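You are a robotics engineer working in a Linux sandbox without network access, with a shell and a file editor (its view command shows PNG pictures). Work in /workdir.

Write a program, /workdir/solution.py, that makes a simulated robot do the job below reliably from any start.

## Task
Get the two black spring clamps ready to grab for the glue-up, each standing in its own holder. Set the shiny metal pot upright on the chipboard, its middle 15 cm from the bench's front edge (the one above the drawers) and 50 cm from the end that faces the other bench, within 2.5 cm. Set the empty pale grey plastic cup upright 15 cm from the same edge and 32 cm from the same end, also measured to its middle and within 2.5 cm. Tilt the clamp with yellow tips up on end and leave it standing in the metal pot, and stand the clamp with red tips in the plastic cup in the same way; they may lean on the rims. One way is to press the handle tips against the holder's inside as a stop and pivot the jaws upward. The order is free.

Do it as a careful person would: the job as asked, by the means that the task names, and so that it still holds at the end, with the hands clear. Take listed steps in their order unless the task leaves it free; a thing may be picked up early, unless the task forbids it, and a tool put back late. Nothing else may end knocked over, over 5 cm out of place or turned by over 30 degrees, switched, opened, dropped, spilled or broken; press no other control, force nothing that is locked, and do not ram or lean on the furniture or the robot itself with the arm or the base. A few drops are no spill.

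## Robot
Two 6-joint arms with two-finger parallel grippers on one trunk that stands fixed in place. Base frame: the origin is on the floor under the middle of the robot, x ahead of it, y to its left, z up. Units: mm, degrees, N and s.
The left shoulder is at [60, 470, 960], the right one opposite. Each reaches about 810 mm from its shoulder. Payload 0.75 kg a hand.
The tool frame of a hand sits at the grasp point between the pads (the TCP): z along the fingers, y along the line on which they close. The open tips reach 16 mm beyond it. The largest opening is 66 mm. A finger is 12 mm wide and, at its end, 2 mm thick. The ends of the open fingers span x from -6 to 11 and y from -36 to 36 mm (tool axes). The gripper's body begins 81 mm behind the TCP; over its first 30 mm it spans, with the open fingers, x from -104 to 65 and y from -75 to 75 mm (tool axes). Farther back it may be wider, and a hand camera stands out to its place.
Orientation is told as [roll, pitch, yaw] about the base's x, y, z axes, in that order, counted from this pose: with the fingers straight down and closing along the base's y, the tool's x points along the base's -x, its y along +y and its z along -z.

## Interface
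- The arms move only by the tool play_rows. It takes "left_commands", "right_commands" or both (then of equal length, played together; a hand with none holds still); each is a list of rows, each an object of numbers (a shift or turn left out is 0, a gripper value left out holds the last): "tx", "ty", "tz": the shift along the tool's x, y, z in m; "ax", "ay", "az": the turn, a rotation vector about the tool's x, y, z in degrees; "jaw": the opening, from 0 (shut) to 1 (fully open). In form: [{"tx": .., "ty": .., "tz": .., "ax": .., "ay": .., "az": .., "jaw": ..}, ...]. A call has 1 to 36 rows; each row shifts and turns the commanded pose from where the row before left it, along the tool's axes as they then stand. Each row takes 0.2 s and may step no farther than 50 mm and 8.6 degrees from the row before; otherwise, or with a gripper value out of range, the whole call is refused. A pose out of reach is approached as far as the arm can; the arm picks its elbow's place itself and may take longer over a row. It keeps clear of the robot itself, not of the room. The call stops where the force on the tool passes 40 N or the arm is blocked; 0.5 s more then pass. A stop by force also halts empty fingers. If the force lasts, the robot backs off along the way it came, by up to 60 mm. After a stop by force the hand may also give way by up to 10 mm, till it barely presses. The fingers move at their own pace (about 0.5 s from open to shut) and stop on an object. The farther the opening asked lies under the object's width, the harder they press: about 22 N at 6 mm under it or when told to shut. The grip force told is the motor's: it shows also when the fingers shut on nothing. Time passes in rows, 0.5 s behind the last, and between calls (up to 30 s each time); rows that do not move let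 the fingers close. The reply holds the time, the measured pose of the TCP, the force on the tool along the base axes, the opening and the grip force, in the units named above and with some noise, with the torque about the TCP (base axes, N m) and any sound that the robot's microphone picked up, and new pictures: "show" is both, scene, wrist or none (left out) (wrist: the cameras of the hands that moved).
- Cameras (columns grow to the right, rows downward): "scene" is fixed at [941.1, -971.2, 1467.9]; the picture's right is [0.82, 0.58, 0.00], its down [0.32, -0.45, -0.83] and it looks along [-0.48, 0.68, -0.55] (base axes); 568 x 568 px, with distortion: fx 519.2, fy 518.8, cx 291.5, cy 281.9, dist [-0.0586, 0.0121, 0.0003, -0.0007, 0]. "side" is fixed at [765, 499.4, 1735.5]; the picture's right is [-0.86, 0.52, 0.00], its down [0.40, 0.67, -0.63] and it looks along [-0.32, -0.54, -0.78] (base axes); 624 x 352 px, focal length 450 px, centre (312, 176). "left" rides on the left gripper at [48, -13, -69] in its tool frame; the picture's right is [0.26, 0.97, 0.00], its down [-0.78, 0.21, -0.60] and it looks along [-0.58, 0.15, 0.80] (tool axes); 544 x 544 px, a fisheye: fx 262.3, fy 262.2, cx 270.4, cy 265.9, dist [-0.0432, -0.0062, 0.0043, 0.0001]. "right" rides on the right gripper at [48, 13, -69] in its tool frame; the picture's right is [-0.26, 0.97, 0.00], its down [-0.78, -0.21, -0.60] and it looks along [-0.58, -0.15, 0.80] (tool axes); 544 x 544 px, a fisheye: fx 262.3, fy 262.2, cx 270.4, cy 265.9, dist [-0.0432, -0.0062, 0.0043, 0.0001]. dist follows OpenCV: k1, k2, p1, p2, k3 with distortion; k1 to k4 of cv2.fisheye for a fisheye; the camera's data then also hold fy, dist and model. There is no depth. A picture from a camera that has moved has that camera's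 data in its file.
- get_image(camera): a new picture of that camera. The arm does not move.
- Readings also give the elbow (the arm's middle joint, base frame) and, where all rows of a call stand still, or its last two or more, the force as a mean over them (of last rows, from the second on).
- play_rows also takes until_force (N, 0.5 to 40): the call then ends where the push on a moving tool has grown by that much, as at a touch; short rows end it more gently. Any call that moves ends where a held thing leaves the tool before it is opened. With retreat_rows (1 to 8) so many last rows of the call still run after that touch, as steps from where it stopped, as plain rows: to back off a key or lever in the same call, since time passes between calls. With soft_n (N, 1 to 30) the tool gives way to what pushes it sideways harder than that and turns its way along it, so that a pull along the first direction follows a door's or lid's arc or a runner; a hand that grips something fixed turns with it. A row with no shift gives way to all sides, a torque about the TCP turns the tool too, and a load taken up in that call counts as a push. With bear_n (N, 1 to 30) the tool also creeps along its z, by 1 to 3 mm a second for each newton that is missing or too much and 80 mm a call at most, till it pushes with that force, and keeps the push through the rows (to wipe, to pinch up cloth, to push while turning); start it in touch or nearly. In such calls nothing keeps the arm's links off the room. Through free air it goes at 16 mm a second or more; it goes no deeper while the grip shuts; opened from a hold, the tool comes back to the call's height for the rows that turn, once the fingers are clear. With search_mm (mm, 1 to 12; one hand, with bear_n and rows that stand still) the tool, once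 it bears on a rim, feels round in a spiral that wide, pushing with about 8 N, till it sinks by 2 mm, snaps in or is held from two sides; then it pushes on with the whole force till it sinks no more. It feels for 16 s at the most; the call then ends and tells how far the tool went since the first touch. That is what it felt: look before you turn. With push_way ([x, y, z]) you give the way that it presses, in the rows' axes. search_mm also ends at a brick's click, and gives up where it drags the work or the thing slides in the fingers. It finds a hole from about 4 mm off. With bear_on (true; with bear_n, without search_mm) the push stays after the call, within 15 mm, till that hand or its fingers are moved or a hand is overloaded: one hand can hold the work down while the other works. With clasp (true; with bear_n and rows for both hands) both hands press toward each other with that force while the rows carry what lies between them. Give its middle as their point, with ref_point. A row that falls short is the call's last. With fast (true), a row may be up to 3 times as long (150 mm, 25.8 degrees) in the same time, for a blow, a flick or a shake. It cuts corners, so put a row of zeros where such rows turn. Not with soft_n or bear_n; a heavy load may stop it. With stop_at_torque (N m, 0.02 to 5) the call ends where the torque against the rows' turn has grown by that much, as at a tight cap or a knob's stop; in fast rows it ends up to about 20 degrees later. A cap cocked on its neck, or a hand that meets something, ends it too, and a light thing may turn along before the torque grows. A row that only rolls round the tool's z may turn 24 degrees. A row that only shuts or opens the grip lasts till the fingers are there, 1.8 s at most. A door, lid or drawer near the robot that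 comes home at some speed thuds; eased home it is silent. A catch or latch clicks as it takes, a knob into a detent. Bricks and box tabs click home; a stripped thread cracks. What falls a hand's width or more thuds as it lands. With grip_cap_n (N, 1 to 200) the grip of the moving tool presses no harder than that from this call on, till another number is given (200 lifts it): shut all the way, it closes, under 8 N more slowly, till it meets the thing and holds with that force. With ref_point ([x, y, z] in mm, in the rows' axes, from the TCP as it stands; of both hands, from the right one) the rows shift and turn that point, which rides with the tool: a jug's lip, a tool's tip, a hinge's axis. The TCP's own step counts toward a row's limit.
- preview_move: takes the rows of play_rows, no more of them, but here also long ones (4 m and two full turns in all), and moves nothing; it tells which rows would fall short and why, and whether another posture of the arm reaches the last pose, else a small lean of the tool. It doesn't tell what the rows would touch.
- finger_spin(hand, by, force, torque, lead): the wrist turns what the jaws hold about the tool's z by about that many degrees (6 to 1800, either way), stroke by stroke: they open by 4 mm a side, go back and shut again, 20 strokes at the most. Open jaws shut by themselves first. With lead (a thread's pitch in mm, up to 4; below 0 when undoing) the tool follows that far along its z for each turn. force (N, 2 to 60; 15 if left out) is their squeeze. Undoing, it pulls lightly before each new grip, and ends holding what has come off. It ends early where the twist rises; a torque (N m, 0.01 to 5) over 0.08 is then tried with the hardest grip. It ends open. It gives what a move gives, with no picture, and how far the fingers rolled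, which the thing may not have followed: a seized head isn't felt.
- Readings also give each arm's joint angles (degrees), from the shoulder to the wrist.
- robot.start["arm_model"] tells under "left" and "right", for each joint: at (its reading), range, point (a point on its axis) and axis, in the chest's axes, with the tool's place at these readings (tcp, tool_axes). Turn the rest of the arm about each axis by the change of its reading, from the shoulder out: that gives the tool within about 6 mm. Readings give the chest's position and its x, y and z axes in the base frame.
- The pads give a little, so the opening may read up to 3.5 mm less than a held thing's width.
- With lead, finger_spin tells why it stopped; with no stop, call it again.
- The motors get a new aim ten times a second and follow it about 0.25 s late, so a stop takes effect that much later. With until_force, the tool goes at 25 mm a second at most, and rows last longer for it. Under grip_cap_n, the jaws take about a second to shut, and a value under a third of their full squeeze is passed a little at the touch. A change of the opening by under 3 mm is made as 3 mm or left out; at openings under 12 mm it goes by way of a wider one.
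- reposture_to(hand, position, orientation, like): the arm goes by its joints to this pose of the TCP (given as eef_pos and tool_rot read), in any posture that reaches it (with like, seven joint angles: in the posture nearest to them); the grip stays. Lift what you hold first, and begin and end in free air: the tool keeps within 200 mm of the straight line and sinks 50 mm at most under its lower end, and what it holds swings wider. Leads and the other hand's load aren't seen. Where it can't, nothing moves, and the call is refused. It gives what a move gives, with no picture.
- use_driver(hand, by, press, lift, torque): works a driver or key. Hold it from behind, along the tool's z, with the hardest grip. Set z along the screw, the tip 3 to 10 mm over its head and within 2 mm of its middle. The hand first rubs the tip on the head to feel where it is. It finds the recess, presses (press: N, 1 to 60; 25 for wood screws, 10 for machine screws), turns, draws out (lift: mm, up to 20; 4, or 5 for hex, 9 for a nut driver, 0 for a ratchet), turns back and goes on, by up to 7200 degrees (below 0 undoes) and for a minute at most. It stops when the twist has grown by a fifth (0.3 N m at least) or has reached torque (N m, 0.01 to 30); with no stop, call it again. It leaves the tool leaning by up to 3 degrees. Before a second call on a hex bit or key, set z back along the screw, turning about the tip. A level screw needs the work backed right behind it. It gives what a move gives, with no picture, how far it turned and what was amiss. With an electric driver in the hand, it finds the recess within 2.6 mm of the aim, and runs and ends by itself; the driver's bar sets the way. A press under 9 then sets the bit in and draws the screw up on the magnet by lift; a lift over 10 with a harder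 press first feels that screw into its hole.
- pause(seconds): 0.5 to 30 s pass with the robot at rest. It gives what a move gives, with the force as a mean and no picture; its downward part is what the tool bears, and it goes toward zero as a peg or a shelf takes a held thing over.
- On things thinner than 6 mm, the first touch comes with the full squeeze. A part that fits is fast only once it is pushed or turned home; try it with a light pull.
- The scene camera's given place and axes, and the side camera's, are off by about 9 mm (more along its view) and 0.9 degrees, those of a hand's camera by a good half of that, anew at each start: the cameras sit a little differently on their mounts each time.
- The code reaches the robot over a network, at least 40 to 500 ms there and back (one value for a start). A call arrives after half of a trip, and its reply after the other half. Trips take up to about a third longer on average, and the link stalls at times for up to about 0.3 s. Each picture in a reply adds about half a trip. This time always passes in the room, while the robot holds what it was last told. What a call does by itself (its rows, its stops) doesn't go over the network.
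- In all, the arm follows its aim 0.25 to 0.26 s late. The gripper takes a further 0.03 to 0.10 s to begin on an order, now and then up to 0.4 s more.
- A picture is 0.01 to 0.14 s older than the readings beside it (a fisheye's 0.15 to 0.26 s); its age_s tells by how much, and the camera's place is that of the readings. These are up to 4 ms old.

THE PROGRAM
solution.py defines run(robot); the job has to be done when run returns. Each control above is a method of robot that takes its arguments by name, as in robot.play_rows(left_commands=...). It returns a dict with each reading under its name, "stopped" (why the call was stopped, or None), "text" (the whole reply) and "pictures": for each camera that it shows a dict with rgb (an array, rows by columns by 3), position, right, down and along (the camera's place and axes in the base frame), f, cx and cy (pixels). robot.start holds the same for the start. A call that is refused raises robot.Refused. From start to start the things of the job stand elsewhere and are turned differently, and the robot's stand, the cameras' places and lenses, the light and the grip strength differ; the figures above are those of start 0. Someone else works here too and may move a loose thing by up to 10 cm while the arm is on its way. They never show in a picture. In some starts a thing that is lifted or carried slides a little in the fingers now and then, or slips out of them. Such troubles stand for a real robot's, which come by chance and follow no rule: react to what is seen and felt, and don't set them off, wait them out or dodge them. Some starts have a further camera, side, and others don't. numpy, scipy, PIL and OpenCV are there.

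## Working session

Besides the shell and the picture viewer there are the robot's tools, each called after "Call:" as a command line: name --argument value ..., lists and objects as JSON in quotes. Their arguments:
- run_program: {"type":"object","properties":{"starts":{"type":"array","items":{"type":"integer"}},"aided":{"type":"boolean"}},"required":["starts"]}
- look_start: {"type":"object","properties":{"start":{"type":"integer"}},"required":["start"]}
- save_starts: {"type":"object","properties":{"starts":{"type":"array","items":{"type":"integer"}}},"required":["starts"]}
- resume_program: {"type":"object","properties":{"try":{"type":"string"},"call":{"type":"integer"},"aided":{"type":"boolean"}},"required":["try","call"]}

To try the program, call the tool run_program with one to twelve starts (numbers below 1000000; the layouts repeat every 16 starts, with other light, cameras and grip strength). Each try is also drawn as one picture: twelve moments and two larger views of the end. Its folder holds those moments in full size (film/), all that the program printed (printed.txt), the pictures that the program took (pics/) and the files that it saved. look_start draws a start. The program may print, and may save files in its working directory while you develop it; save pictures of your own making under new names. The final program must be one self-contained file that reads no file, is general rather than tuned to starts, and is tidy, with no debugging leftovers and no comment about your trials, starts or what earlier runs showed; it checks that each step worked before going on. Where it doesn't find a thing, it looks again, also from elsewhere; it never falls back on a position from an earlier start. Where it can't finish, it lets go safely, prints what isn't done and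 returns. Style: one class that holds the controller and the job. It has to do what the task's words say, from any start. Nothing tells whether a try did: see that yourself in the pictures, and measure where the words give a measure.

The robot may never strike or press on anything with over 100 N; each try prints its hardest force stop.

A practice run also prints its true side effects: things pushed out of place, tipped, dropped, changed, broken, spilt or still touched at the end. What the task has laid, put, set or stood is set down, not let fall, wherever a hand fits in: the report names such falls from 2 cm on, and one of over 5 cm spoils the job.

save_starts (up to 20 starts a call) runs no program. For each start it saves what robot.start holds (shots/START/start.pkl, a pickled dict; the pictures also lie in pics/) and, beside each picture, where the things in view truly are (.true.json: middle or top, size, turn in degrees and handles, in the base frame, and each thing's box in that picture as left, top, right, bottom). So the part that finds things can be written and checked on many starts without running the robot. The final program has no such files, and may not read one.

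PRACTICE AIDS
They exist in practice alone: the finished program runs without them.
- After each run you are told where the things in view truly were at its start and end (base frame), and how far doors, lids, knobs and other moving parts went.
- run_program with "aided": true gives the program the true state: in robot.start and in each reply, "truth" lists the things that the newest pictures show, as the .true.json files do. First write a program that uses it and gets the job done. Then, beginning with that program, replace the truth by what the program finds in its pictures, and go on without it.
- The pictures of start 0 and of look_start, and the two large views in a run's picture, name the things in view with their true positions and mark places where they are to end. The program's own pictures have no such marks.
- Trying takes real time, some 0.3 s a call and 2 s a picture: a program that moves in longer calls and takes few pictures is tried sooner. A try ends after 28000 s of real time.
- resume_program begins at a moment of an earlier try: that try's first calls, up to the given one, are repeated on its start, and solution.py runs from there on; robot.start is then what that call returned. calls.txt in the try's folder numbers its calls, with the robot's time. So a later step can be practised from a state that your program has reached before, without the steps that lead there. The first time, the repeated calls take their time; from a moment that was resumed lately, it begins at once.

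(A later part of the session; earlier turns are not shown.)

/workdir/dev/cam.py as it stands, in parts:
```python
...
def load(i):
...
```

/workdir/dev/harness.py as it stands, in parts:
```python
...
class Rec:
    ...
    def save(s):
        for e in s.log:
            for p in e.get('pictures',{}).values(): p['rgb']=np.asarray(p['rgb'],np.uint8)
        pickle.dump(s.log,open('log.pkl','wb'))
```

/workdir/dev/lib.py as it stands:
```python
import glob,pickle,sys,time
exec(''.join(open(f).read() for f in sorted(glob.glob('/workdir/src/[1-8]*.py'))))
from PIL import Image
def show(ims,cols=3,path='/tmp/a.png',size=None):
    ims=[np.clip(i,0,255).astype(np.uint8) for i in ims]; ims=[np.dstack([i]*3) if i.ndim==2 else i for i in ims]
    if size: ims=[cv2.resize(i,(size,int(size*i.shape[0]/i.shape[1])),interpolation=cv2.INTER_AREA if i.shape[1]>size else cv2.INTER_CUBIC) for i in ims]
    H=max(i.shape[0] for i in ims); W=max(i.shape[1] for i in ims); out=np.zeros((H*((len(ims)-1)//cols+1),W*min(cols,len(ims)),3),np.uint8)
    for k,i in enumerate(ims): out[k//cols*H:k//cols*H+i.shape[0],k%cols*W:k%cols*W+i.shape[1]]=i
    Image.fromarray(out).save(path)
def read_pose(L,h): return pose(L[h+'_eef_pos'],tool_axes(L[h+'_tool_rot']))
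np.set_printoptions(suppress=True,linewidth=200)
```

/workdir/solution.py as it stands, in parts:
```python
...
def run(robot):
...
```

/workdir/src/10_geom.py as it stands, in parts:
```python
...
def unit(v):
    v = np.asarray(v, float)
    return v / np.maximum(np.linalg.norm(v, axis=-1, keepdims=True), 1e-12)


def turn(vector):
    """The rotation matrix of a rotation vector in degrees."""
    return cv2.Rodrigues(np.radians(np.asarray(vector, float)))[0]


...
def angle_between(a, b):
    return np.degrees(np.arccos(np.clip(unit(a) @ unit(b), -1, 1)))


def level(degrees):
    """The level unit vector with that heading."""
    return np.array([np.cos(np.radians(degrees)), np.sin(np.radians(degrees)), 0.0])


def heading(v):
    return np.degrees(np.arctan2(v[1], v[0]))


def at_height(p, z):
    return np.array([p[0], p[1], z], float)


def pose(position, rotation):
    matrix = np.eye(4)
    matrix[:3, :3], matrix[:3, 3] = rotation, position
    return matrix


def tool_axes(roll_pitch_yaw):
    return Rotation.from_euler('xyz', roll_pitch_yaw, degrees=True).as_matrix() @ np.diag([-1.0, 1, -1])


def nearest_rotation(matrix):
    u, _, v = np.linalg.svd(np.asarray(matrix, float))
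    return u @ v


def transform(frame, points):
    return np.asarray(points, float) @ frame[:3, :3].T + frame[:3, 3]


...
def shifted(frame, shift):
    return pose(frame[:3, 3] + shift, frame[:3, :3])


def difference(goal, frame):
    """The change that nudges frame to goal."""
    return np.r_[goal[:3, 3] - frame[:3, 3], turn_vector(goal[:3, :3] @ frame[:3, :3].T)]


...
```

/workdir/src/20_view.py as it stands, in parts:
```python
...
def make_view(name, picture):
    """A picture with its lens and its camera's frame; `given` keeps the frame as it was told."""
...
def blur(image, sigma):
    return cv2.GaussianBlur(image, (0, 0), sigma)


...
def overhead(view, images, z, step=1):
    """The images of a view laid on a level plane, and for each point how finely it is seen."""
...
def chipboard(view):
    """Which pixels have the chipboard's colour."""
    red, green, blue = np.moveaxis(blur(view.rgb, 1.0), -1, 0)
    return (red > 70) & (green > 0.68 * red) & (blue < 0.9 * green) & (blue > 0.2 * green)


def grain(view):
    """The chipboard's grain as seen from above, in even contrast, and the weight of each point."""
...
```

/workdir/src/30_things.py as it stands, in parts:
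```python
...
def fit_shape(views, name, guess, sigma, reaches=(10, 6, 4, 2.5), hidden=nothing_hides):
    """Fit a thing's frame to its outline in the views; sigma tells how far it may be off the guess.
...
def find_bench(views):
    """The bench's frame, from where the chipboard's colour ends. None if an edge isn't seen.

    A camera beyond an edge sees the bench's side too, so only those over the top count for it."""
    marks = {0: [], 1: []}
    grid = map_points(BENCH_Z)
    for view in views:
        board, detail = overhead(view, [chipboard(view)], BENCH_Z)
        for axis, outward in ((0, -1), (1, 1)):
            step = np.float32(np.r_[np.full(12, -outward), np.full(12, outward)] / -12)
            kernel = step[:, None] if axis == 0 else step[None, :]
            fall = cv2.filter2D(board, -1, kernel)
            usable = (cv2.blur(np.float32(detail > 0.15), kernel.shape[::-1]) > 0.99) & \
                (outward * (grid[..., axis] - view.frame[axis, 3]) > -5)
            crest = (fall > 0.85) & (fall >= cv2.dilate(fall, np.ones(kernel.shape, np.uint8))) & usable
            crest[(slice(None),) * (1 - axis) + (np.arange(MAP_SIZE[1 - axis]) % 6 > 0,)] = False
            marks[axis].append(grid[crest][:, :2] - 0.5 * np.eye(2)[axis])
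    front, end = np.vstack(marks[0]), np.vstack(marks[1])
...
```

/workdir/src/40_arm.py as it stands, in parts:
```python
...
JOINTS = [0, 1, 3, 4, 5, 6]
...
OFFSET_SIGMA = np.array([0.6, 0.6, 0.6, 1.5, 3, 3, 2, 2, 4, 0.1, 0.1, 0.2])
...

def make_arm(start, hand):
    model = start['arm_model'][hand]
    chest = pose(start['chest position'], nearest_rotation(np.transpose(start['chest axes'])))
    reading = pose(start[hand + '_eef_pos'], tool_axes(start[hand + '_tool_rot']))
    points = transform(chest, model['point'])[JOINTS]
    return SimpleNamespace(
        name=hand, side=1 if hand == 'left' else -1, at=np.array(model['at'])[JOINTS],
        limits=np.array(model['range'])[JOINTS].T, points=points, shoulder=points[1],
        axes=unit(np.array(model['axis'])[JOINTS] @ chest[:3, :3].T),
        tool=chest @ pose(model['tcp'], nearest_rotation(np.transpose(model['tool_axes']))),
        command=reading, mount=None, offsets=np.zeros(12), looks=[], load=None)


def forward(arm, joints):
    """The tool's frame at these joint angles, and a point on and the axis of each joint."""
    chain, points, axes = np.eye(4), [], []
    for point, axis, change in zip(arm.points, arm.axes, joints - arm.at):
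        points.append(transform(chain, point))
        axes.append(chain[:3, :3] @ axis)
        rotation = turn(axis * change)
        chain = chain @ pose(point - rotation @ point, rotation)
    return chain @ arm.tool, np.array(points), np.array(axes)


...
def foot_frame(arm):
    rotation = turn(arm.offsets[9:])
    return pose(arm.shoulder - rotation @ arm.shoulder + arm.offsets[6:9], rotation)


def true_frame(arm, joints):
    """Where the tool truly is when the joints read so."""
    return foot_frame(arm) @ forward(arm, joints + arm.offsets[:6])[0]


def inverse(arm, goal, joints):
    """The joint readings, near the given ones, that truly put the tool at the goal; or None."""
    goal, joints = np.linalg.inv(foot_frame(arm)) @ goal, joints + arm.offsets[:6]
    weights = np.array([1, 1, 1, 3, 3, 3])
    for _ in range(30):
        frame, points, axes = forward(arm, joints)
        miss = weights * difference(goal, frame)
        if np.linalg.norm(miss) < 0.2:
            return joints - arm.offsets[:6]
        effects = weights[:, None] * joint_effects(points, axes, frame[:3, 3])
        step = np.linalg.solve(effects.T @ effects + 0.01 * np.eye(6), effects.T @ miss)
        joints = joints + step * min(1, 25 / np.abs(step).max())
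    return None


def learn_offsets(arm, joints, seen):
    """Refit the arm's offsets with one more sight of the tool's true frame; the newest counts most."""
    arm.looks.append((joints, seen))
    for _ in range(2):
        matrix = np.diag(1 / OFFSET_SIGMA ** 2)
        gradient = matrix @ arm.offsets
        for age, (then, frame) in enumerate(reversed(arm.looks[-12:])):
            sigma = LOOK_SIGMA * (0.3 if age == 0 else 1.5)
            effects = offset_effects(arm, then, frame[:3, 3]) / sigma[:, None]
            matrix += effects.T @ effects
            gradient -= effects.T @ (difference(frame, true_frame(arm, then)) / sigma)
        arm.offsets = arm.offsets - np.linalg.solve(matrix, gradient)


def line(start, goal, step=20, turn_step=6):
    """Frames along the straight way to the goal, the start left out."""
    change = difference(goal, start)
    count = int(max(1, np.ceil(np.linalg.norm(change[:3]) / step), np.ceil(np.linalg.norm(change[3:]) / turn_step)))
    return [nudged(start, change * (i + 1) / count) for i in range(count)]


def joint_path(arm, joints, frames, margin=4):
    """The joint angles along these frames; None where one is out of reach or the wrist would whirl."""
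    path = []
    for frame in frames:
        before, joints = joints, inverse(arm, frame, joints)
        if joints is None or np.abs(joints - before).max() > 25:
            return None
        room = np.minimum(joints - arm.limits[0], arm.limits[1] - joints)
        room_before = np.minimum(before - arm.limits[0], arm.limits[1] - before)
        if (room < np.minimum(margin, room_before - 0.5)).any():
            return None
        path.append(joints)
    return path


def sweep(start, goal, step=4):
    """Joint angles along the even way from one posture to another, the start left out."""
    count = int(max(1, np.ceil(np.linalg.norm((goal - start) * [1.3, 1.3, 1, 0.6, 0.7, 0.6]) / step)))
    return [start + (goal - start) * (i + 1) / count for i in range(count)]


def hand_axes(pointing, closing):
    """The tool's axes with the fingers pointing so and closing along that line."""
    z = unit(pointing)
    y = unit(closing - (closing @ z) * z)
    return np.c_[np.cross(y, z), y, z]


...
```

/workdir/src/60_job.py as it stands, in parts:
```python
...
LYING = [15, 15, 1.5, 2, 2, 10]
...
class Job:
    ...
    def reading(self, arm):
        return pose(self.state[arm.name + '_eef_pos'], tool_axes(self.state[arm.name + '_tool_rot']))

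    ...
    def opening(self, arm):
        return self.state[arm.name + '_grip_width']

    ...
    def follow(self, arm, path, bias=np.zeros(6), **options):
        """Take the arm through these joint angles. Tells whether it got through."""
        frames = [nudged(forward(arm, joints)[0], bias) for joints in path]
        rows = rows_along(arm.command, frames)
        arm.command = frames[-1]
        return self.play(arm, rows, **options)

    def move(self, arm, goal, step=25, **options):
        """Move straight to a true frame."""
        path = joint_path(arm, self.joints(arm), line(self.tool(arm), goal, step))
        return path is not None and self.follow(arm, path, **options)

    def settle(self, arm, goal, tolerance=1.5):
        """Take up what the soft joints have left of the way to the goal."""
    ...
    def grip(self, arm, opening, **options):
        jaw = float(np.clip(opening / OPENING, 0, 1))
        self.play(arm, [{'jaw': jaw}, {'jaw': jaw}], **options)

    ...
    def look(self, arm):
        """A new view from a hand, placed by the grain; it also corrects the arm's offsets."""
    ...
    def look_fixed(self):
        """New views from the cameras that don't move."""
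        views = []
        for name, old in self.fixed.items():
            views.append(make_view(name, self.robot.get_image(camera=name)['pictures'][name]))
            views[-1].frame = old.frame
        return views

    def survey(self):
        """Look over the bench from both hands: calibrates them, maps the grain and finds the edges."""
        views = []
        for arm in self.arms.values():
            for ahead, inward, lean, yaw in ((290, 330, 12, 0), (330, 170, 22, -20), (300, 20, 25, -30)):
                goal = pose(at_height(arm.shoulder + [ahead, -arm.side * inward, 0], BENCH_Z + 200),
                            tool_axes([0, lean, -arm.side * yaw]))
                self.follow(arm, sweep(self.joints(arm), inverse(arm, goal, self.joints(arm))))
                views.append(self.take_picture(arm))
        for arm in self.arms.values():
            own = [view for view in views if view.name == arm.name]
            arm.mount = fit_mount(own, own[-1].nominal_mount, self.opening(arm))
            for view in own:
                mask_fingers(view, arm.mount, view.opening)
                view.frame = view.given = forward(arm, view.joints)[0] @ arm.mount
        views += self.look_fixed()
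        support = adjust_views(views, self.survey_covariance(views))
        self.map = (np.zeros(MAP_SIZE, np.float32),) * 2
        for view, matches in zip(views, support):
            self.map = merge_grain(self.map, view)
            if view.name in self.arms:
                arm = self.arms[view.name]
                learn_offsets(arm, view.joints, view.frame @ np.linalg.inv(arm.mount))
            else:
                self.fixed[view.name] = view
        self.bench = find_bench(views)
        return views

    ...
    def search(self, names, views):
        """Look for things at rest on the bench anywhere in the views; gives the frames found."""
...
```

View /tmp/a.png

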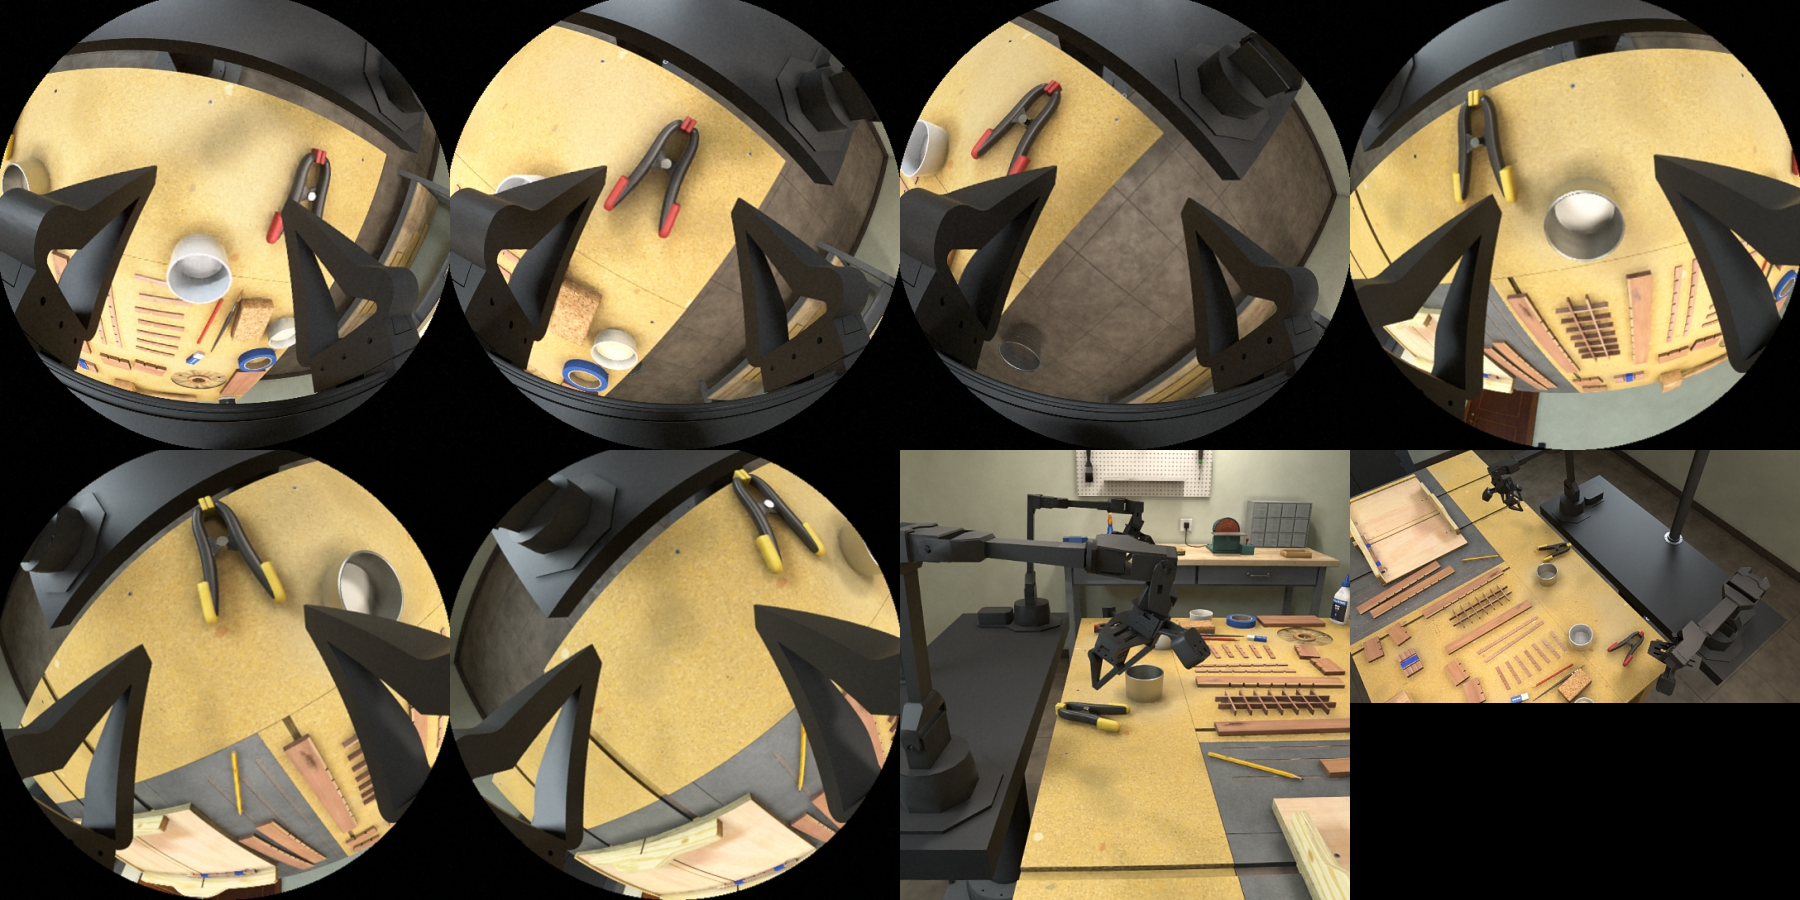

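```bash
cd /workdir && export OMP_NUM_THREADS=1 OPENBLAS_NUM_THREADS=1 && cat >> dev/lib.py <<'E'
class Replay:
    """Gives back the replies of a logged run."""
    class Refused(Exception): pass
    class End(BaseException): pass
    def __init__(s,path):
        s.L=pickle.load(open(path if path.endswith('pkl') else f'/workdir/runs/{path}/log.pkl','rb')); s.start=s.L[0]; s.i=0
    def __getattr__(s,n):
        def g(**kw):
            s.i+=1
            if s.i>=len(s.L) or s.L[s.i]['call']!=n: raise Replay.End(f'{s.i} {n}')
            return s.L[s.i]
        return g
def over_rgb(v,z=BENCH_Z):
    o=overhead(v,[v.rgb[...,k] for k in range(3)],z); return (np.dstack(o[:3])*(o[3]>0)[...,None])[::-1,::-1]
E
python - <<'E'
import sys; sys.path.insert(0,'dev')
from lib import *
r=Replay('008_start4'); j=Job(r); V=j.survey()
print(j.bench[:3,3])
ims=[]
for v in V[:3]+V[-1:]:
    b,d=overhead(v,[chipboard(v)],BENCH_Z)
    ims+=[over_rgb(v),(b*200+50*(d>.15))[::-1,::-1]]
    print(v.frame[:3,3],difference(v.frame,v.given).round(1))
show(ims,2,size=900)
E
```

```text
[ 234.46851686 -250.81684409  860.        ]
[ 313.59681284  132.85789256 1150.15518741] [0.9 4.2 3.8 1.3 2.  0.3]
[ 379.72316657  282.00565092 1146.79000501] [-0.7  2.7  4.3  0.2  2.4 -0. ]
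[ 354.08771618  434.65734799 1149.81319775] [-1.2  0.8  4.7 -0.8  2.3  0.2]
[ 883.57590742  634.36845634 2093.54299511] [-1.8  3.2  4.3  0.4 -0.1  0.6]
```

View /tmp/a.png

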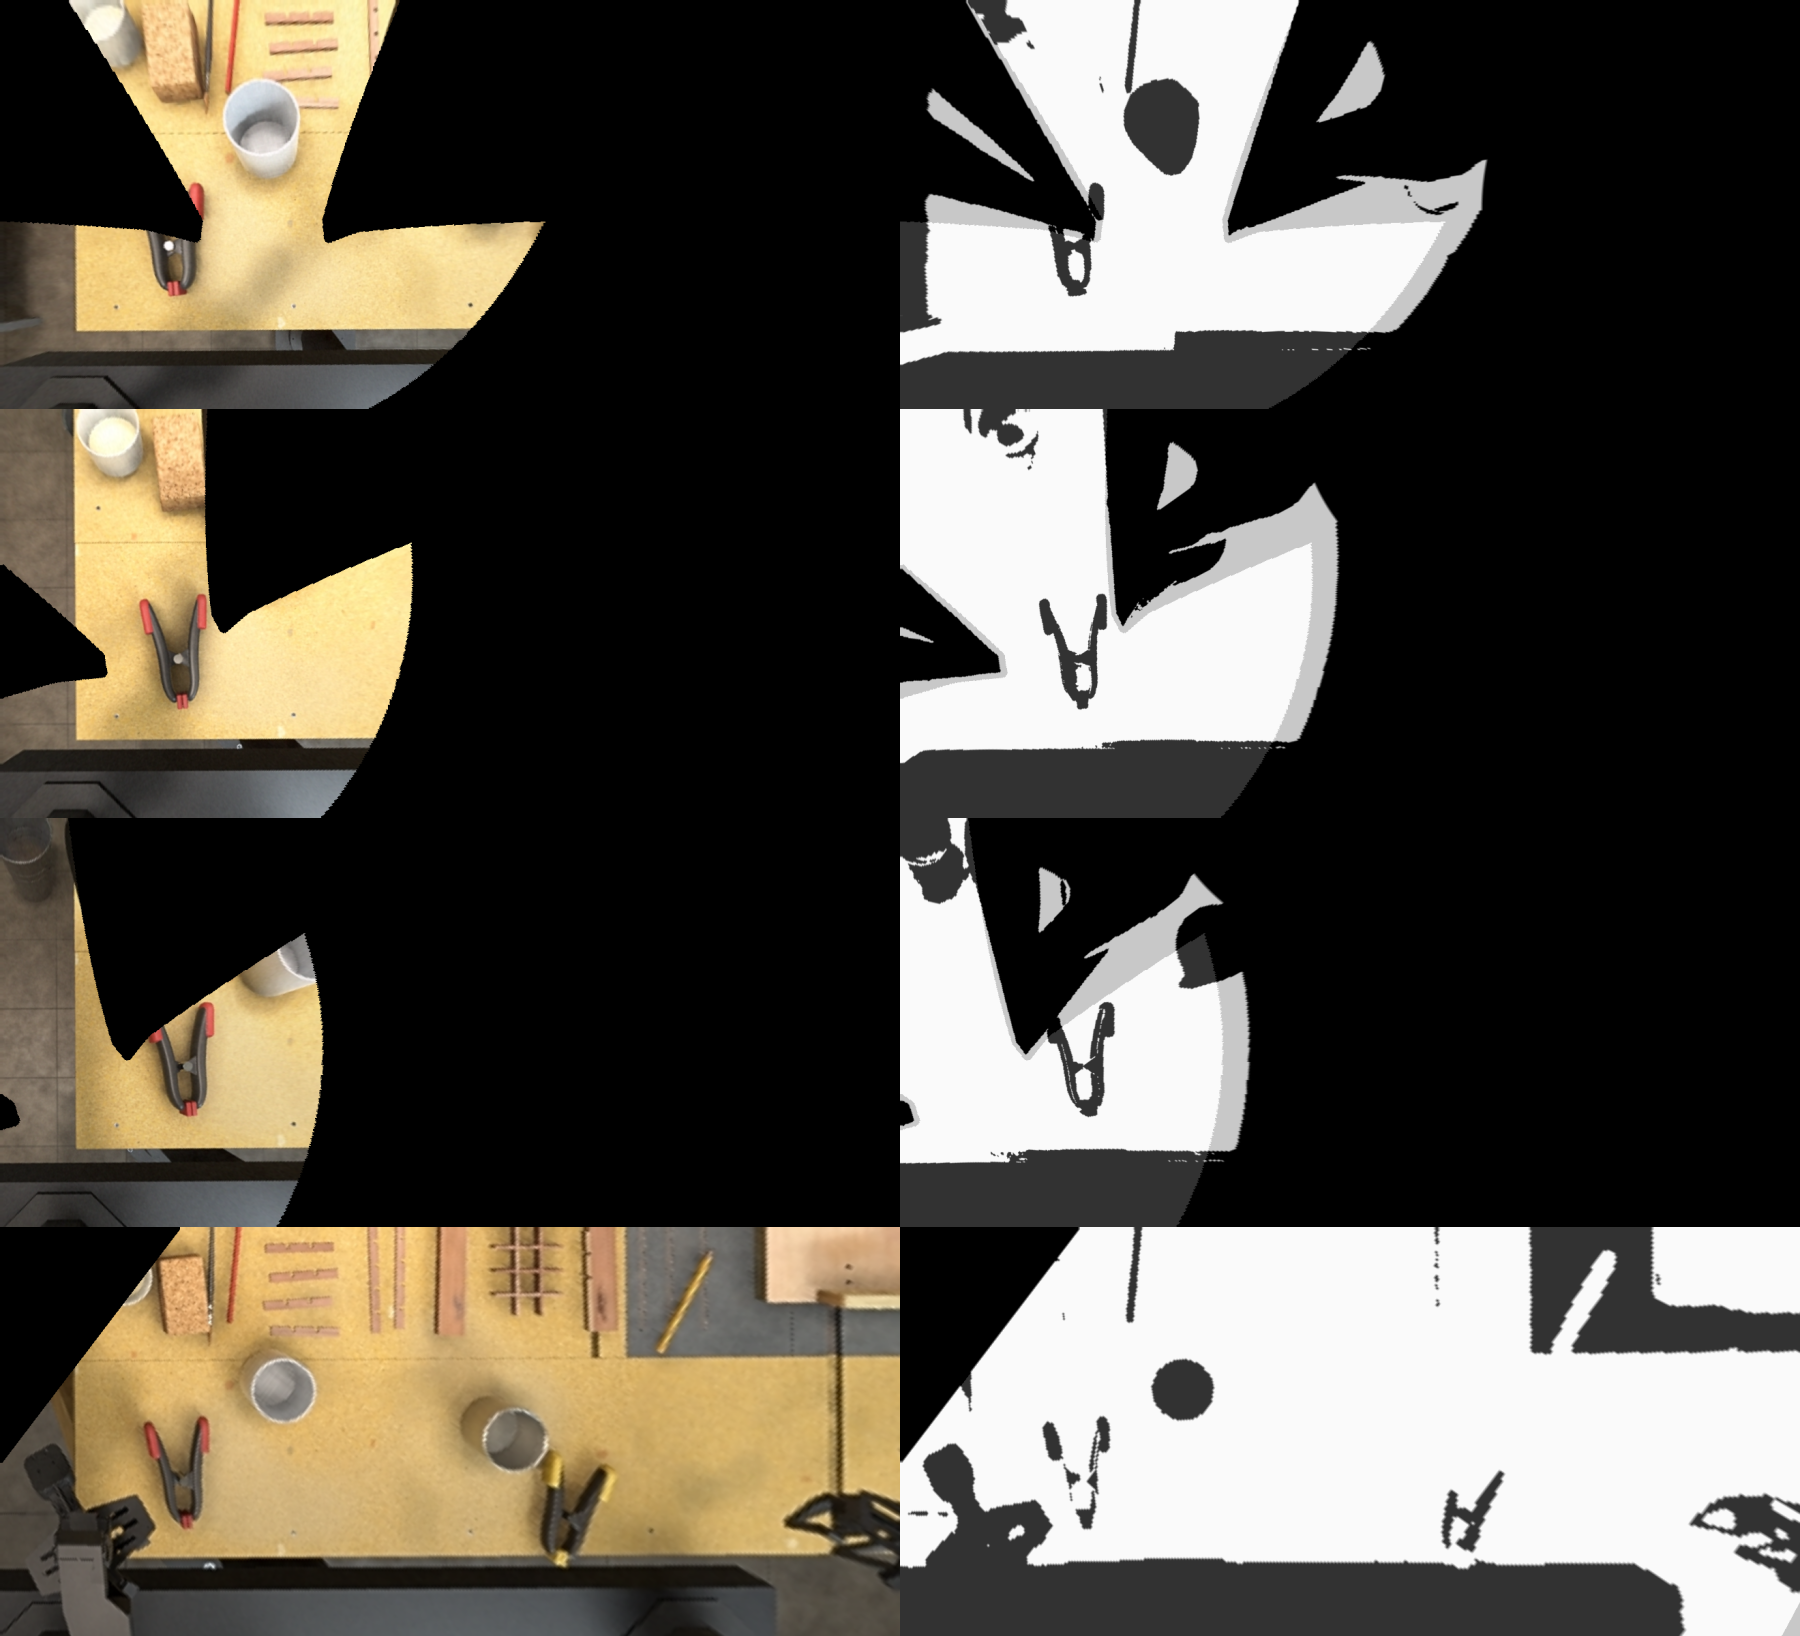

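```bash
cd /workdir && export OMP_NUM_THREADS=1 OPENBLAS_NUM_THREADS=1 && python - <<'E'
p='src/20_view.py'; s=open(p).read()
s=s.replace('''    red, green, blue = np.moveaxis(blur(view.rgb, 1.0), -1, 0)
    return (red > 70) & (green > 0.68 * red) & (blue < 0.9 * green) & (blue > 0.2 * green)
''','''    red, green, blue = np.moveaxis(blur(view.rgb, 1.0), -1, 0)
    yellowness = (green - blue) * (green > 0.68 * red)
    typical = np.percentile(np.r_[yellowness[yellowness > 30], 60], 70)
    return yellowness > 0.42 * typical
''')
open(p,'w').write(s)
p='src/30_things.py'; s=open(p).read()
s=s.replace("step = np.float32(np.r_[np.full(12, -outward), np.full(12, outward)] / -12)","step = np.float32(np.repeat([outward, -outward], 24) / 24)")
open(p,'w').write(s)
E
python - <<'E'
import sys; sys.path.insert(0,'dev')
from lib import *
for run in('008_start4','008_start8'):
    t=time.time();r=Replay(run); j=Job(r); V=j.survey()
    print(j.bench[:3,3],heading(j.bench[:3,0]),time.time()-t)
    T=j.search(['pot','cup','red','yellow'],V)
    for n,f in T.items(): print(n,f[:3,3].round(1),heading(f[:3,0]).round(1))
    print(time.time()-t)
ims=[]
from cam import load
for i in range(20,56,3):
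    s,T=load(i)
    for n in('left','scene'):
        v=make_view(n,s['pictures'][n]); ims.append(v.rgb*(0.25+0.75*chipboard(v))[...,None]+(~chipboard(v))[...,None]*np.array([0,0,70]))
show(ims,6,size=300)
E
```

```text
[233.03071699 449.67098972 860.        ] 0.32142083825638873 3.9534759521484375
pot [ 429.7 -156.9  860. ] 0.0
cup [500.7 167.3 860. ] -0.0
red [354.9 296.9 873.3] -174.6
yellow [ 301.3 -262.4  873. ] 164.8
6.108215570449829
[285.39129363 352.0118192  860.        ] 0.23985746035557237 3.710383892059326
pot [ 508.3 -375.6  860. ] -0.0
cup [480.7 237.  860. ] 0.0
yellow [ 356.6 -378.9  872.3] -90.7
red [366.4 180.8 873.5] 90.2
6.0412445068359375
```

View /tmp/a.png

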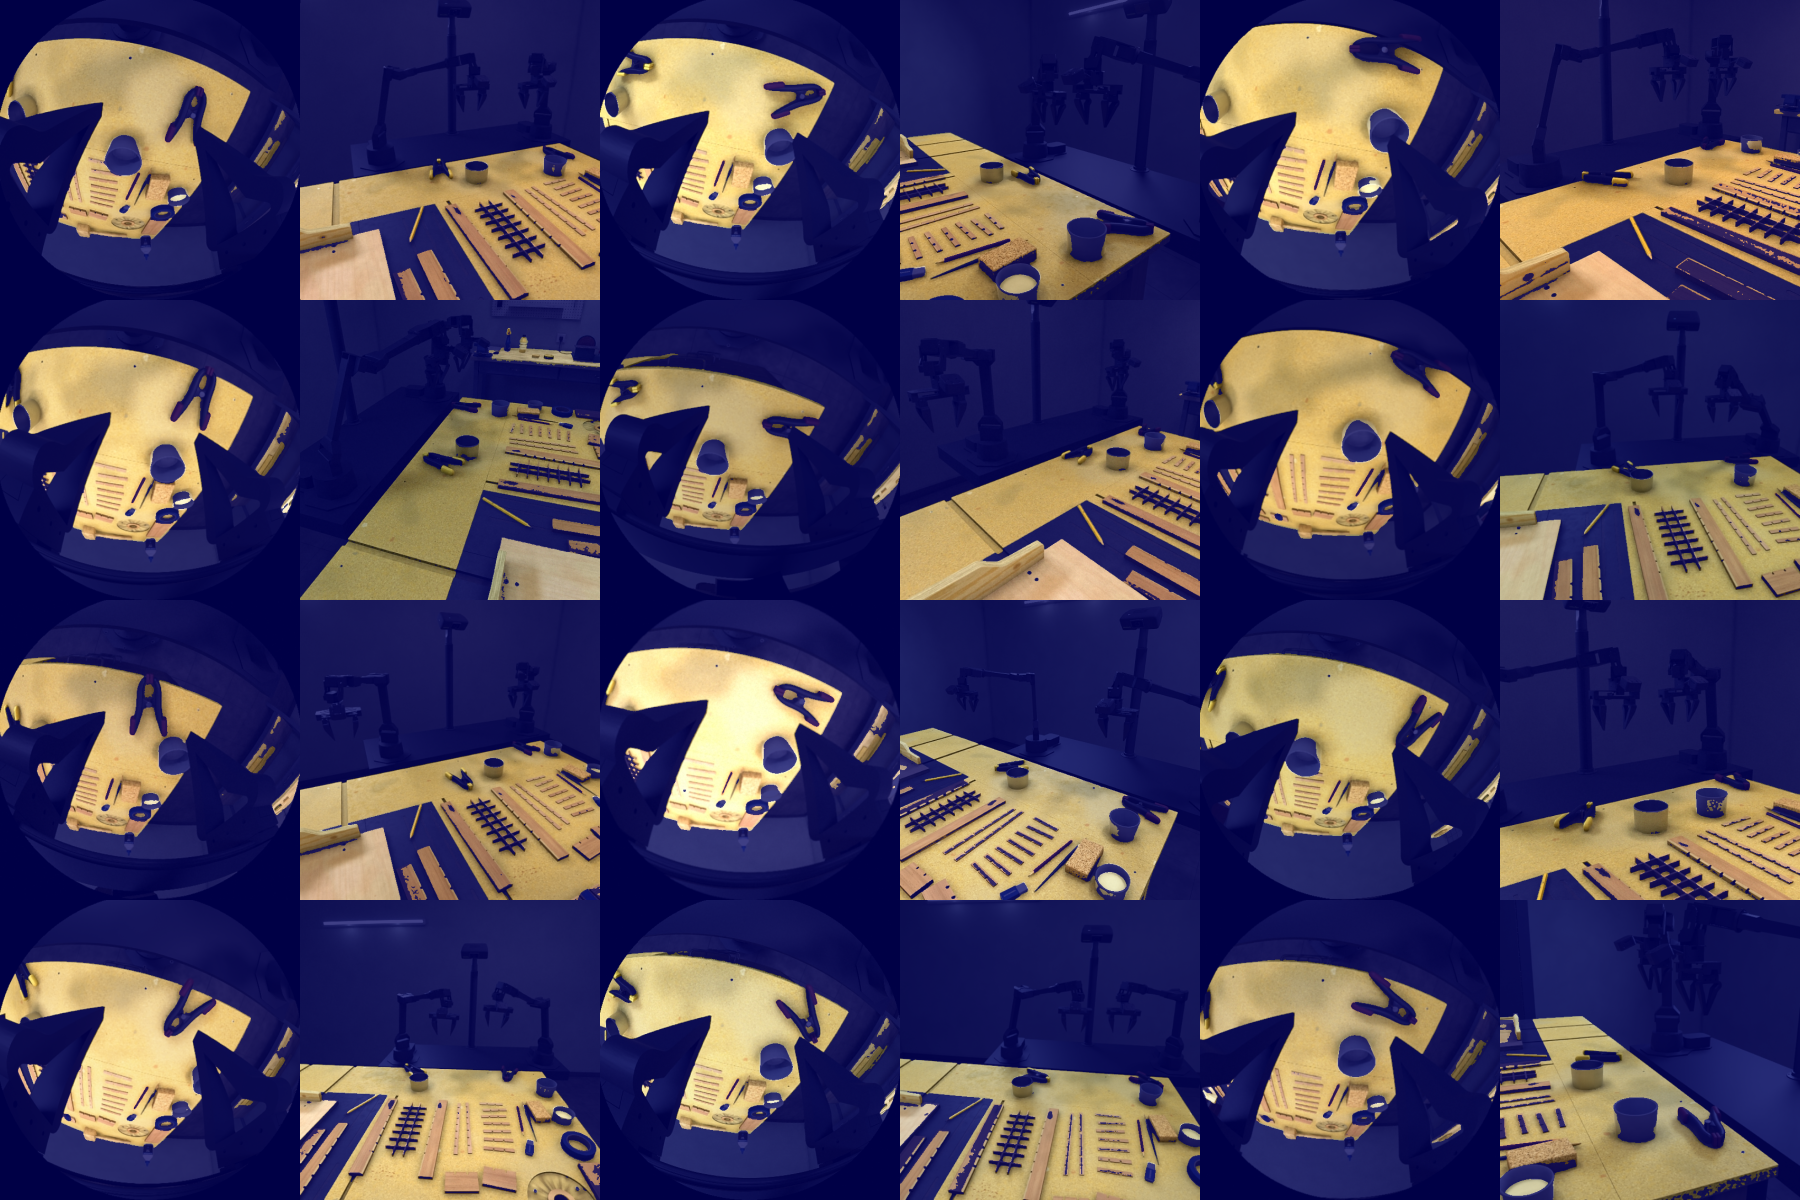

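```bash
cd /workdir && export OMP_NUM_THREADS=1 OPENBLAS_NUM_THREADS=1 && python - <<'E'
import sys; sys.path.insert(0,'dev')
from lib import *
from cam import load
for i in (0,8,33):
  s,T=load(i)
  for h in('left','right'):
    a=make_arm(s,h); f,P,A=forward(a,np.zeros(6))
    print(i,h,'tool',f[:3,3].round(1),f[:3,:3].round(3).tolist()); print(P.round(1).tolist(),A.round(3).tolist())
print(s.keys())
print({k:v for k,v in s.items() if k not in('pictures','arm_model','text')})
E
```

```text
0 left tool [ 119.3  470.1 1759.6] [[1.0, 0.0, -0.001], [-0.0, 1.0, -0.0], [0.001, 0.0, 1.0]]
[[59.8, 470.1, 911.9], [59.8, 470.1, 959.9], [119.4, 470.1, 1259.9], [119.4, 470.2, 1459.9], [119.4, 470.2, 1559.9], [119.4, 470.2, 1664.6]] [[0.0, 0.0, -1.0], [-0.0, 1.0, 0.0], [-0.0, 1.0, 0.0], [0.0, 0.0, -1.0], [-0.0, 1.0, 0.0], [0.0, 0.0, -1.0]]
0 right tool [ 119.6 -469.8 1759.6] [[1.0, -0.001, -0.001], [0.001, 1.0, 0.0], [0.001, -0.0, 1.0]]
[[60.2, -469.9, 911.8], [60.2, -469.9, 959.9], [119.7, -469.9, 1259.9], [119.8, -469.9, 1459.9], [119.7, -469.9, 1559.9], [119.8, -469.8, 1664.6]] [[0.0, 0.0, 1.0], [-0.0, 1.0, 0.0], [-0.0, 1.0, 0.0], [0.0, 0.0, 1.0], [-0.0, 1.0, -0.0], [0.0, 0.0, 1.0]]
8 left tool [ 119.5  469.8 1759.9] [[1.0, 0.001, -0.001], [-0.001, 1.0, -0.0], [0.001, 0.0, 1.0]]
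[[60.1, 469.8, 912.1], [60.1, 469.8, 960.1], [119.7, 469.8, 1260.1], [119.6, 469.8, 1460.1], [119.6, 469.8, 1560.1], [119.6, 469.8, 1664.9]] [[0.0, 0.0, -1.0], [-0.0, 1.0, 0.0], [-0.0, 1.0, 0.0], [0.0, 0.0, -1.0], [-0.0, 1.0, 0.0], [-0.0, 0.0, -1.0]]
8 right tool [ 119.5 -470.2 1760. ] [[1.0, -0.001, -0.001], [0.001, 1.0, 0.0], [0.001, -0.0, 1.0]]
[[60.1, -470.2, 912.0], [60.1, -470.2, 960.1], [119.6, -470.2, 1260.1], [119.6, -470.2, 1460.1], [119.6, -470.2, 1560.1], [119.5, -470.2, 1665.0]] [[0.0, 0.0, 1.0], [0.0, 1.0, 0.0], [0.0, 1.0, 0.0], [-0.0, 0.0, 1.0], [-0.0, 1.0, 0.0], [-0.0, 0.0, 1.0]]
33 left tool [ 119.5  470.  1759.5] [[1.0, 0.0, -0.001], [-0.0, 1.0, 0.0], [0.001, -0.0, 1.0]]
[[60.0, 469.9, 911.9], [60.0, 469.9, 959.9], [119.7, 470.0, 1259.9], [119.6, 470.0, 1459.8], [119.6, 469.9, 1559.8], [119.6, 469.9, 1664.5]] [[0.0, 0.0, -1.0], [-0.0, 1.0, 0.0], [-0.0, 1.0, 0.0], [-0.0, 0.0, -1.0], [-0.0, 1.0, -0.0], [-0.0, -0.0, -1.0]]
33 right tool [ 119.8 -470.1 1759.7] [[1.0, -0.001, -0.001], [0.001, 1.0, -0.0], [0.001, 0.0, 1.0]]
[[60.4, -470.1, 911.8], [60.4, -470.1, 959.9], [119.9, -470.0, 1259.9], [119.8, -470.1, 1460.0], [119.9, -470.1, 1560.0], [119.9, -470.1, 1664.7]] [[0.0, 0.0, 1.0], [-0.0, 1.0, 0.0], [-0.0, 1.0, -0.0], [-0.0, 0.0, 1.0], [-0.0, 1.0, 0.0], [-0.0, -0.0, 1.0]]
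dict_keys(['stopped', 'text', 'time', 'left_eef_pos', 'left_tool_rot', 'left_wrist_force', 'left_wrist_torque', 'left_grip_width', 'left_finger_force', 'left_joint angles', 'left_elbow', 'right_eef_pos', 'right_tool_rot', 'right_wrist_force', 'right_wrist_torque', 'right_grip_width', 'right_finger_force', 'right_joint angles', 'right_elbow', 'chest position', 'chest axes', 'pictures', 'arm_model'])
{'stopped': None, 'time': 0.0, 'left_eef_pos': [269.3, 108.3, 1106.2], 'left_tool_rot': [0.6, 0.3, 0.0], 'left_wrist_force': [-0.1, 0.1, -0.1], 'left_wrist_torque': [0.02, 0.01, 0.0], 'left_grip_width': 66.0, 'left_finger_force': 0.1, 'left_joint angles': [59.9, 13.6, 0.0, 63.2, 0.0, 103.8, 59.9], 'left_elbow': [123.9, 358.9, 1237.7], 'right_eef_pos': [334.2, -712.0, 1095.5], 'right_tool_rot': [1.3, 1.6, 0.0], 'right_wrist_force': [0.1, 0.1, -0.8], 'right_wrist_torque': [-0.06, -0.04, 0.0], 'right_grip_width': 66.0, 'right_finger_force': 0.0, 'right_joint angles': [-41.5, 3.1, 0.0, 79.5, 0.0, 99.5, -41.5], 'right_elbow': [117.1, -520.1, 1255.9], 'chest position': [0.2, -0.1, 959.9], 'chest axes': [[1.0, 0.0004, 0.0], [-0.0004, 1.0, 0.0], [0.0, 0.0, 1.0]]}
```

```bash
cd /workdir && export OMP_NUM_THREADS=1 OPENBLAS_NUM_THREADS=1 && python - <<'E'
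p='src/40_arm.py'; s=open(p).read()
a=s.index('def make_arm'); b=s.index('def forward')
s=s[:a]+'''def make_arm(start, hand):
    model = start['arm_model'][hand]
    chest = pose(start['chest position'], nearest_rotation(np.transpose(start['chest axes'])))
    points = transform(chest, model['point'])[JOINTS]
    arm = SimpleNamespace(
        name=hand, side=1 if hand == 'left' else -1, at=np.array(model['at'])[JOINTS],
        limits=np.array(model['range'])[JOINTS].T, points=points, shoulder=points[1],
        axes=unit(np.array(model['axis'])[JOINTS] @ chest[:3, :3].T),
        tool=chest @ pose(model['tcp'], nearest_rotation(np.transpose(model['tool_axes']))),
        command=pose(start[hand + '_eef_pos'], tool_axes(start[hand + '_tool_rot'])),
        mount=None, offsets=np.zeros(12), looks=[], load=None)
    # With all joints at zero the arm points straight up, and each axis lies along y or z.
    tool, points, axes = forward(arm, np.zeros(6))
    arm.links = np.diff([*points[[1, 2, 4]], tool[:3, 3]], axis=0)
    arm.signs = np.sign(axes.sum(1))
    return arm


'''+s[b:]
a=s.index('def inverse'); b=s.index('def learn_offsets')
s=s[:a]+'''def inverse(arm, goal):
    """The joint readings that truly put the tool at the goal, elbow up; None if it is too far."""
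    goal = np.linalg.inv(foot_frame(arm)) @ goal
    upper, fore, hand = np.linalg.norm(arm.links, axis=1)
    wrist = goal[:3, 3] - hand * goal[:3, 2] - arm.shoulder
    span = np.linalg.norm(wrist)
    if not 0.2 < span / (upper + fore) < 0.99:
        return None
    bend = np.degrees(np.arccos((span ** 2 - upper ** 2 - fore ** 2) / (2 * upper * fore)))
    rise = np.degrees(np.arccos((span ** 2 + upper ** 2 - fore ** 2) / (2 * upper * span)))
    crook = angle_between(arm.links[0], UP)
    joints = [heading(wrist), angle_between(wrist, UP) - rise - crook, bend + crook]
    rest = (turn(joints[0] * UP) @ turn([0, joints[1] + joints[2], 0])).T @ goal[:3, :3]
    joints += [heading(rest[:, 2]), angle_between(rest[:, 2], UP), heading(rest[2] * [-1, 1, 1])]
    return arm.signs * joints - arm.offsets[:6]


def freedom(arm, joints):
    """How many degrees the posture is from the joints' ends and from a stretched wrist or elbow."""
    if joints is None:
        return -np.inf
    return min(*(joints - arm.limits[0]), *(arm.limits[1] - joints), joints[4] - 12, joints[2] - 25)


'''+s[b:]
a=s.index('def joint_path'); b=s.index('def sweep')
s=s[:a]+'''def joint_path(arm, frames):
    """The joint angles along these frames; None where one is out of reach or the wrist would whirl."""
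    path = [inverse(arm, frame) for frame in frames]
    if min(freedom(arm, joints) for joints in path) < 0 or np.abs(np.diff(path, axis=0)).max(initial=0) > 30:
        return None
    return np.array(path)


'''+s[b:]
open(p,'w').write(s)
p='src/60_job.py'; s=open(p).read()
s=s.replace("joint_path(arm, self.joints(arm), line(","joint_path(arm, line(").replace("inverse(arm, goal, self.joints(arm))","inverse(arm, goal)")
open(p,'w').write(s)
E
python - <<'E'
import sys; sys.path.insert(0,'dev')
from lib import *
from cam import load
s,T=load(8); rng=np.random.default_rng(0)
for h in('left','right'):
    a=make_arm(s,h); a.offsets=rng.normal(size=12)*OFFSET_SIGMA
    for k in range(4):
        q=np.array([30,20,80,0,70,0])+rng.uniform(-1,1,6)*[50,30,30,80,40,170]
        f=true_frame(a,q); t=time.time(); q2=inverse(a,f); print((q2-q).round(2),difference(true_frame(a,q2),f).round(2),time.time()-t)
E
cat > solution.py <<'E'
import sys; sys.path.insert(0,'/workdir/dev')
from lib import *
from harness import Rec
def run(robot):
    r=Rec(robot); j=Job(r); r.job=j
    try: go(r,j)
    finally:
        r.save(); j.robot=None; pickle.dump(j.__dict__,open('job.pkl','wb'))
def sw(j,arm,goal,**kw): return j.follow(arm,sweep(j.joints(arm),inverse(arm,goal)),**kw)
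def go(r,j):
    V=j.survey(); T=j.search(['pot','cup','red','yellow'],V); j.things=T
    arm=j.arms['right']; C=T['yellow']; C=pose(C[:3,3],turn(heading(C[:3,0])*UP))
    a=np.radians(28)
    best=None
    for s in(1,-1):
        G=pose([0,0,0],hand_axes([-np.sin(a),0,-np.cos(a)],np.array([0,s,0.]))); G=G@pose([-4,0,-9],np.eye(3)); G[0,3]+=2; G[2,3]+=0
        q=inverse(arm,C@G); print(s,q.round(0),freedom(arm,q))
        if best is None or abs(q[5])<best[0]: best=abs(q[5]),G
    G=best[1]
    sw(j,arm,shifted(C@G,110*UP)); v=j.look(arm); C,sh=fit_shape([v],'yellow',C,LYING); print(C[:3,3].round(1),sh,v.stat)
    C=pose(at_height(C[:3,3],873),turn(heading(C[:3,0])*UP))
    pre=shifted(C@G,35*UP); j.move(arm,pre); j.settle(arm,pre); v=j.look(arm); C,sh=fit_shape([v],'yellow',C,LYING); print(C[:3,3].round(1),sh,v.stat)
    C=pose(at_height(C[:3,3],873),turn(heading(C[:3,0])*UP))
    pre=shifted(C@G,30*UP); j.settle(arm,pre); bias=difference(arm.command,j.reading(arm)); print('bias',bias.round(1))
    j.move(arm,C@G,step=8,bias=bias); print(difference(C@G,j.tool(arm)).round(1)); j.settle(arm,C@G);  print(difference(C@G,j.tool(arm)).round(1))
    v=j.look(arm); print(v.stat)
    j.grip(arm,0); print('w',j.opening(arm),j.state['right_finger_force'])
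    v=j.look(arm); G=np.linalg.inv(C)@j.tool(arm); j.G=G
    j.move(arm,shifted(j.tool(arm),130*UP)); v=j.look(arm); print(v.stat,'w',j.opening(arm))
    P=T['pot']; out=level(heading(P[:3,3]-arm.shoulder)-45)
    F=pose(P[:3,3]+(60+86+25)*UP,np.c_[UP,np.cross(-out,UP),-out]); j.F=F
    q=inverse(arm,F@G); print(q.round(0),freedom(arm,q))
    sw(j,arm,F@G); j.settle(arm,F@G); v=j.look(arm); print(v.stat,'w',j.opening(arm)); j.look_fixed()
E
```

```text
[-0.   -0.    0.   -0.02 -0.04  0.04] [ 0.1  -0.08  0.06 -0.05 -0.04 -0.  ] 0.0006473064422607422
[-0.    0.   -0.   -0.04 -0.03  0.05] [ 0.05  0.06  0.15  0.02 -0.06  0.02] 0.00047016143798828125
[-0.01  0.   -0.02 -0.04 -0.02  0.07] [ 0.1   0.01 -0.08  0.06  0.    0.01] 0.0003795623779296875
[-0.01  0.   -0.    0.05 -0.01  0.02] [ 0.02 -0.02  0.12 -0.04  0.05  0.02] 0.00035190582275390625
[-0.    0.02 -0.03  0.03  0.04  0.05] [-0.02  0.1  -0.03 -0.03  0.   -0.06] 0.0003402233123779297
[-0.02  0.02 -0.05  0.03  0.07  0.03] [-0.03  0.    0.13  0.04  0.04  0.03] 0.0003147125244140625
[ 0.02 -0.02  0.02 -0.07 -0.03  0.1 ] [-0.01 -0.05  0.04  0.03  0.01 -0.05] 0.00036072731018066406
[ 0.01  0.02 -0.01 -0.02  0.04  0.07] [-0.07  0.02 -0.02 -0.04 -0.03 -0.05] 0.0003070831298828125
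```

Call:
run_program --starts '[4]' --aided true

```text
start 4: the program ran to its end; ended at 69 s after 43 calls; force stops 0; side effects: spring clamp is still touched; spring clamp/arm is still touched; picture: runs/009_start4/film.png
truly, at the start (base frame, mm): oil pot middle [433.0, -157.0, 890.0], turned -25.0 degrees; chipboard outfeed top [385.0, -105.0, 860.0], turned 90.0 degrees; mixing cup middle [504.0, 167.0, 890.0], turned 19.0 degrees; spring clamp middle [306.0, -285.0, 873.0], turned 164.0 degrees; spring clamp middle [370.0, 277.0, 872.0], turned -175.0 degrees; short lattice strip middle [572.0, 113.0, 862.0], turned 89.0 degrees; short lattice strip middle [613.0, 123.0, 862.0], turned 94.0 degrees; sanding block middle [630.0, 295.0, 875.0], turned -174.0 degrees; glue brush middle [665.0, 250.0, 865.0], turned 178.0 degrees; short lattice strip middle [654.0, 114.0, 862.0], turned 94.0 degrees; short lattice strip middle [626.0, -210.0, 867.0], turned 90.0 degrees; pencil middle [671.0, 215.0, 864.0], turned 174.0 degrees
truly, at the end (base frame, mm): oil pot middle [433.0, -157.0, 890.0], turned -25.0 degrees; chipboard outfeed top [385.0, -105.0, 860.0], turned 90.0 degrees; mixing cup middle [504.0, 167.0, 890.0], turned 19.0 degrees; spring clamp middle [434.0, -135.0, 1022.0], turned -54.0 degrees; spring clamp middle [370.0, 277.0, 872.0], turned -175.0 degrees; short lattice strip middle [626.0, -210.0, 867.0], turned 90.0 degrees; short lattice strip middle [661.0, -210.0, 867.0], turned 90.0 degrees; short lattice strip middle [695.0, -210.0, 867.0], turned 90.0 degrees; long lattice strip middle [730.0, -192.0, 867.0], turned -180.0 degrees; short lattice strip middle [730.0, -210.0, 867.0], turned 90.0 degrees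; short lattice strip middle [572.0, 113.0, 862.0], turned 89.0 degrees; long lattice strip middle [730.0, -227.0, 867.0], turned -180.0 degrees; long lattice strip middle [710.0, -28.0, 862.0], turned 179.0 degrees; glue dish middle [660.0, 385.0, 879.0], turned 90.0 degrees; sanding block middle [630.0, 295.0, 875.0], turned -174.0 degrees; long lattice strip middle [704.0, 12.0, 862.0], turned -178.0 degrees
1 [ 58.  -0. 133. -37.  47. -79.] 34.690325701051485
-1 [ 57.  -1. 133. -37.  47.  99.] 34.75874561770389
[ 302.  -262.3  873.6] 0.8949579831932774 (313, 317, array([-3.6,  3.4,  1.8, -0.6, -1. ,  0.2]))
[ 301.6 -262.3  873. ] 0.792 (114, 119, array([-1. ,  0.1, -0. , -0.2, -0.1, -0.1]))
bias [-0.1 -3.8 -3.8 -1.1  0.3 -0.2]
[-0.7  0.7 -2.1 -0.2  0.4  0.7]
[ 0.2 -0.8  0.5 -0.2 -0.1 -0.3]
(56, 59, array([-1.1,  0.5,  0.5, -0. , -0.2,  0. ]))
w 57.3 29.1
(264, 264, array([-0.2,  0.1, -0.4, -0.2, -0.3,  0. ])) w 57.1
[ 58.   8. 104. -68.  58.  99.] 46.25086298967882
(69, 73, array([-0.6, -1.5,  1.5,  0.8,  0.9,  1. ])) w 57.1
```

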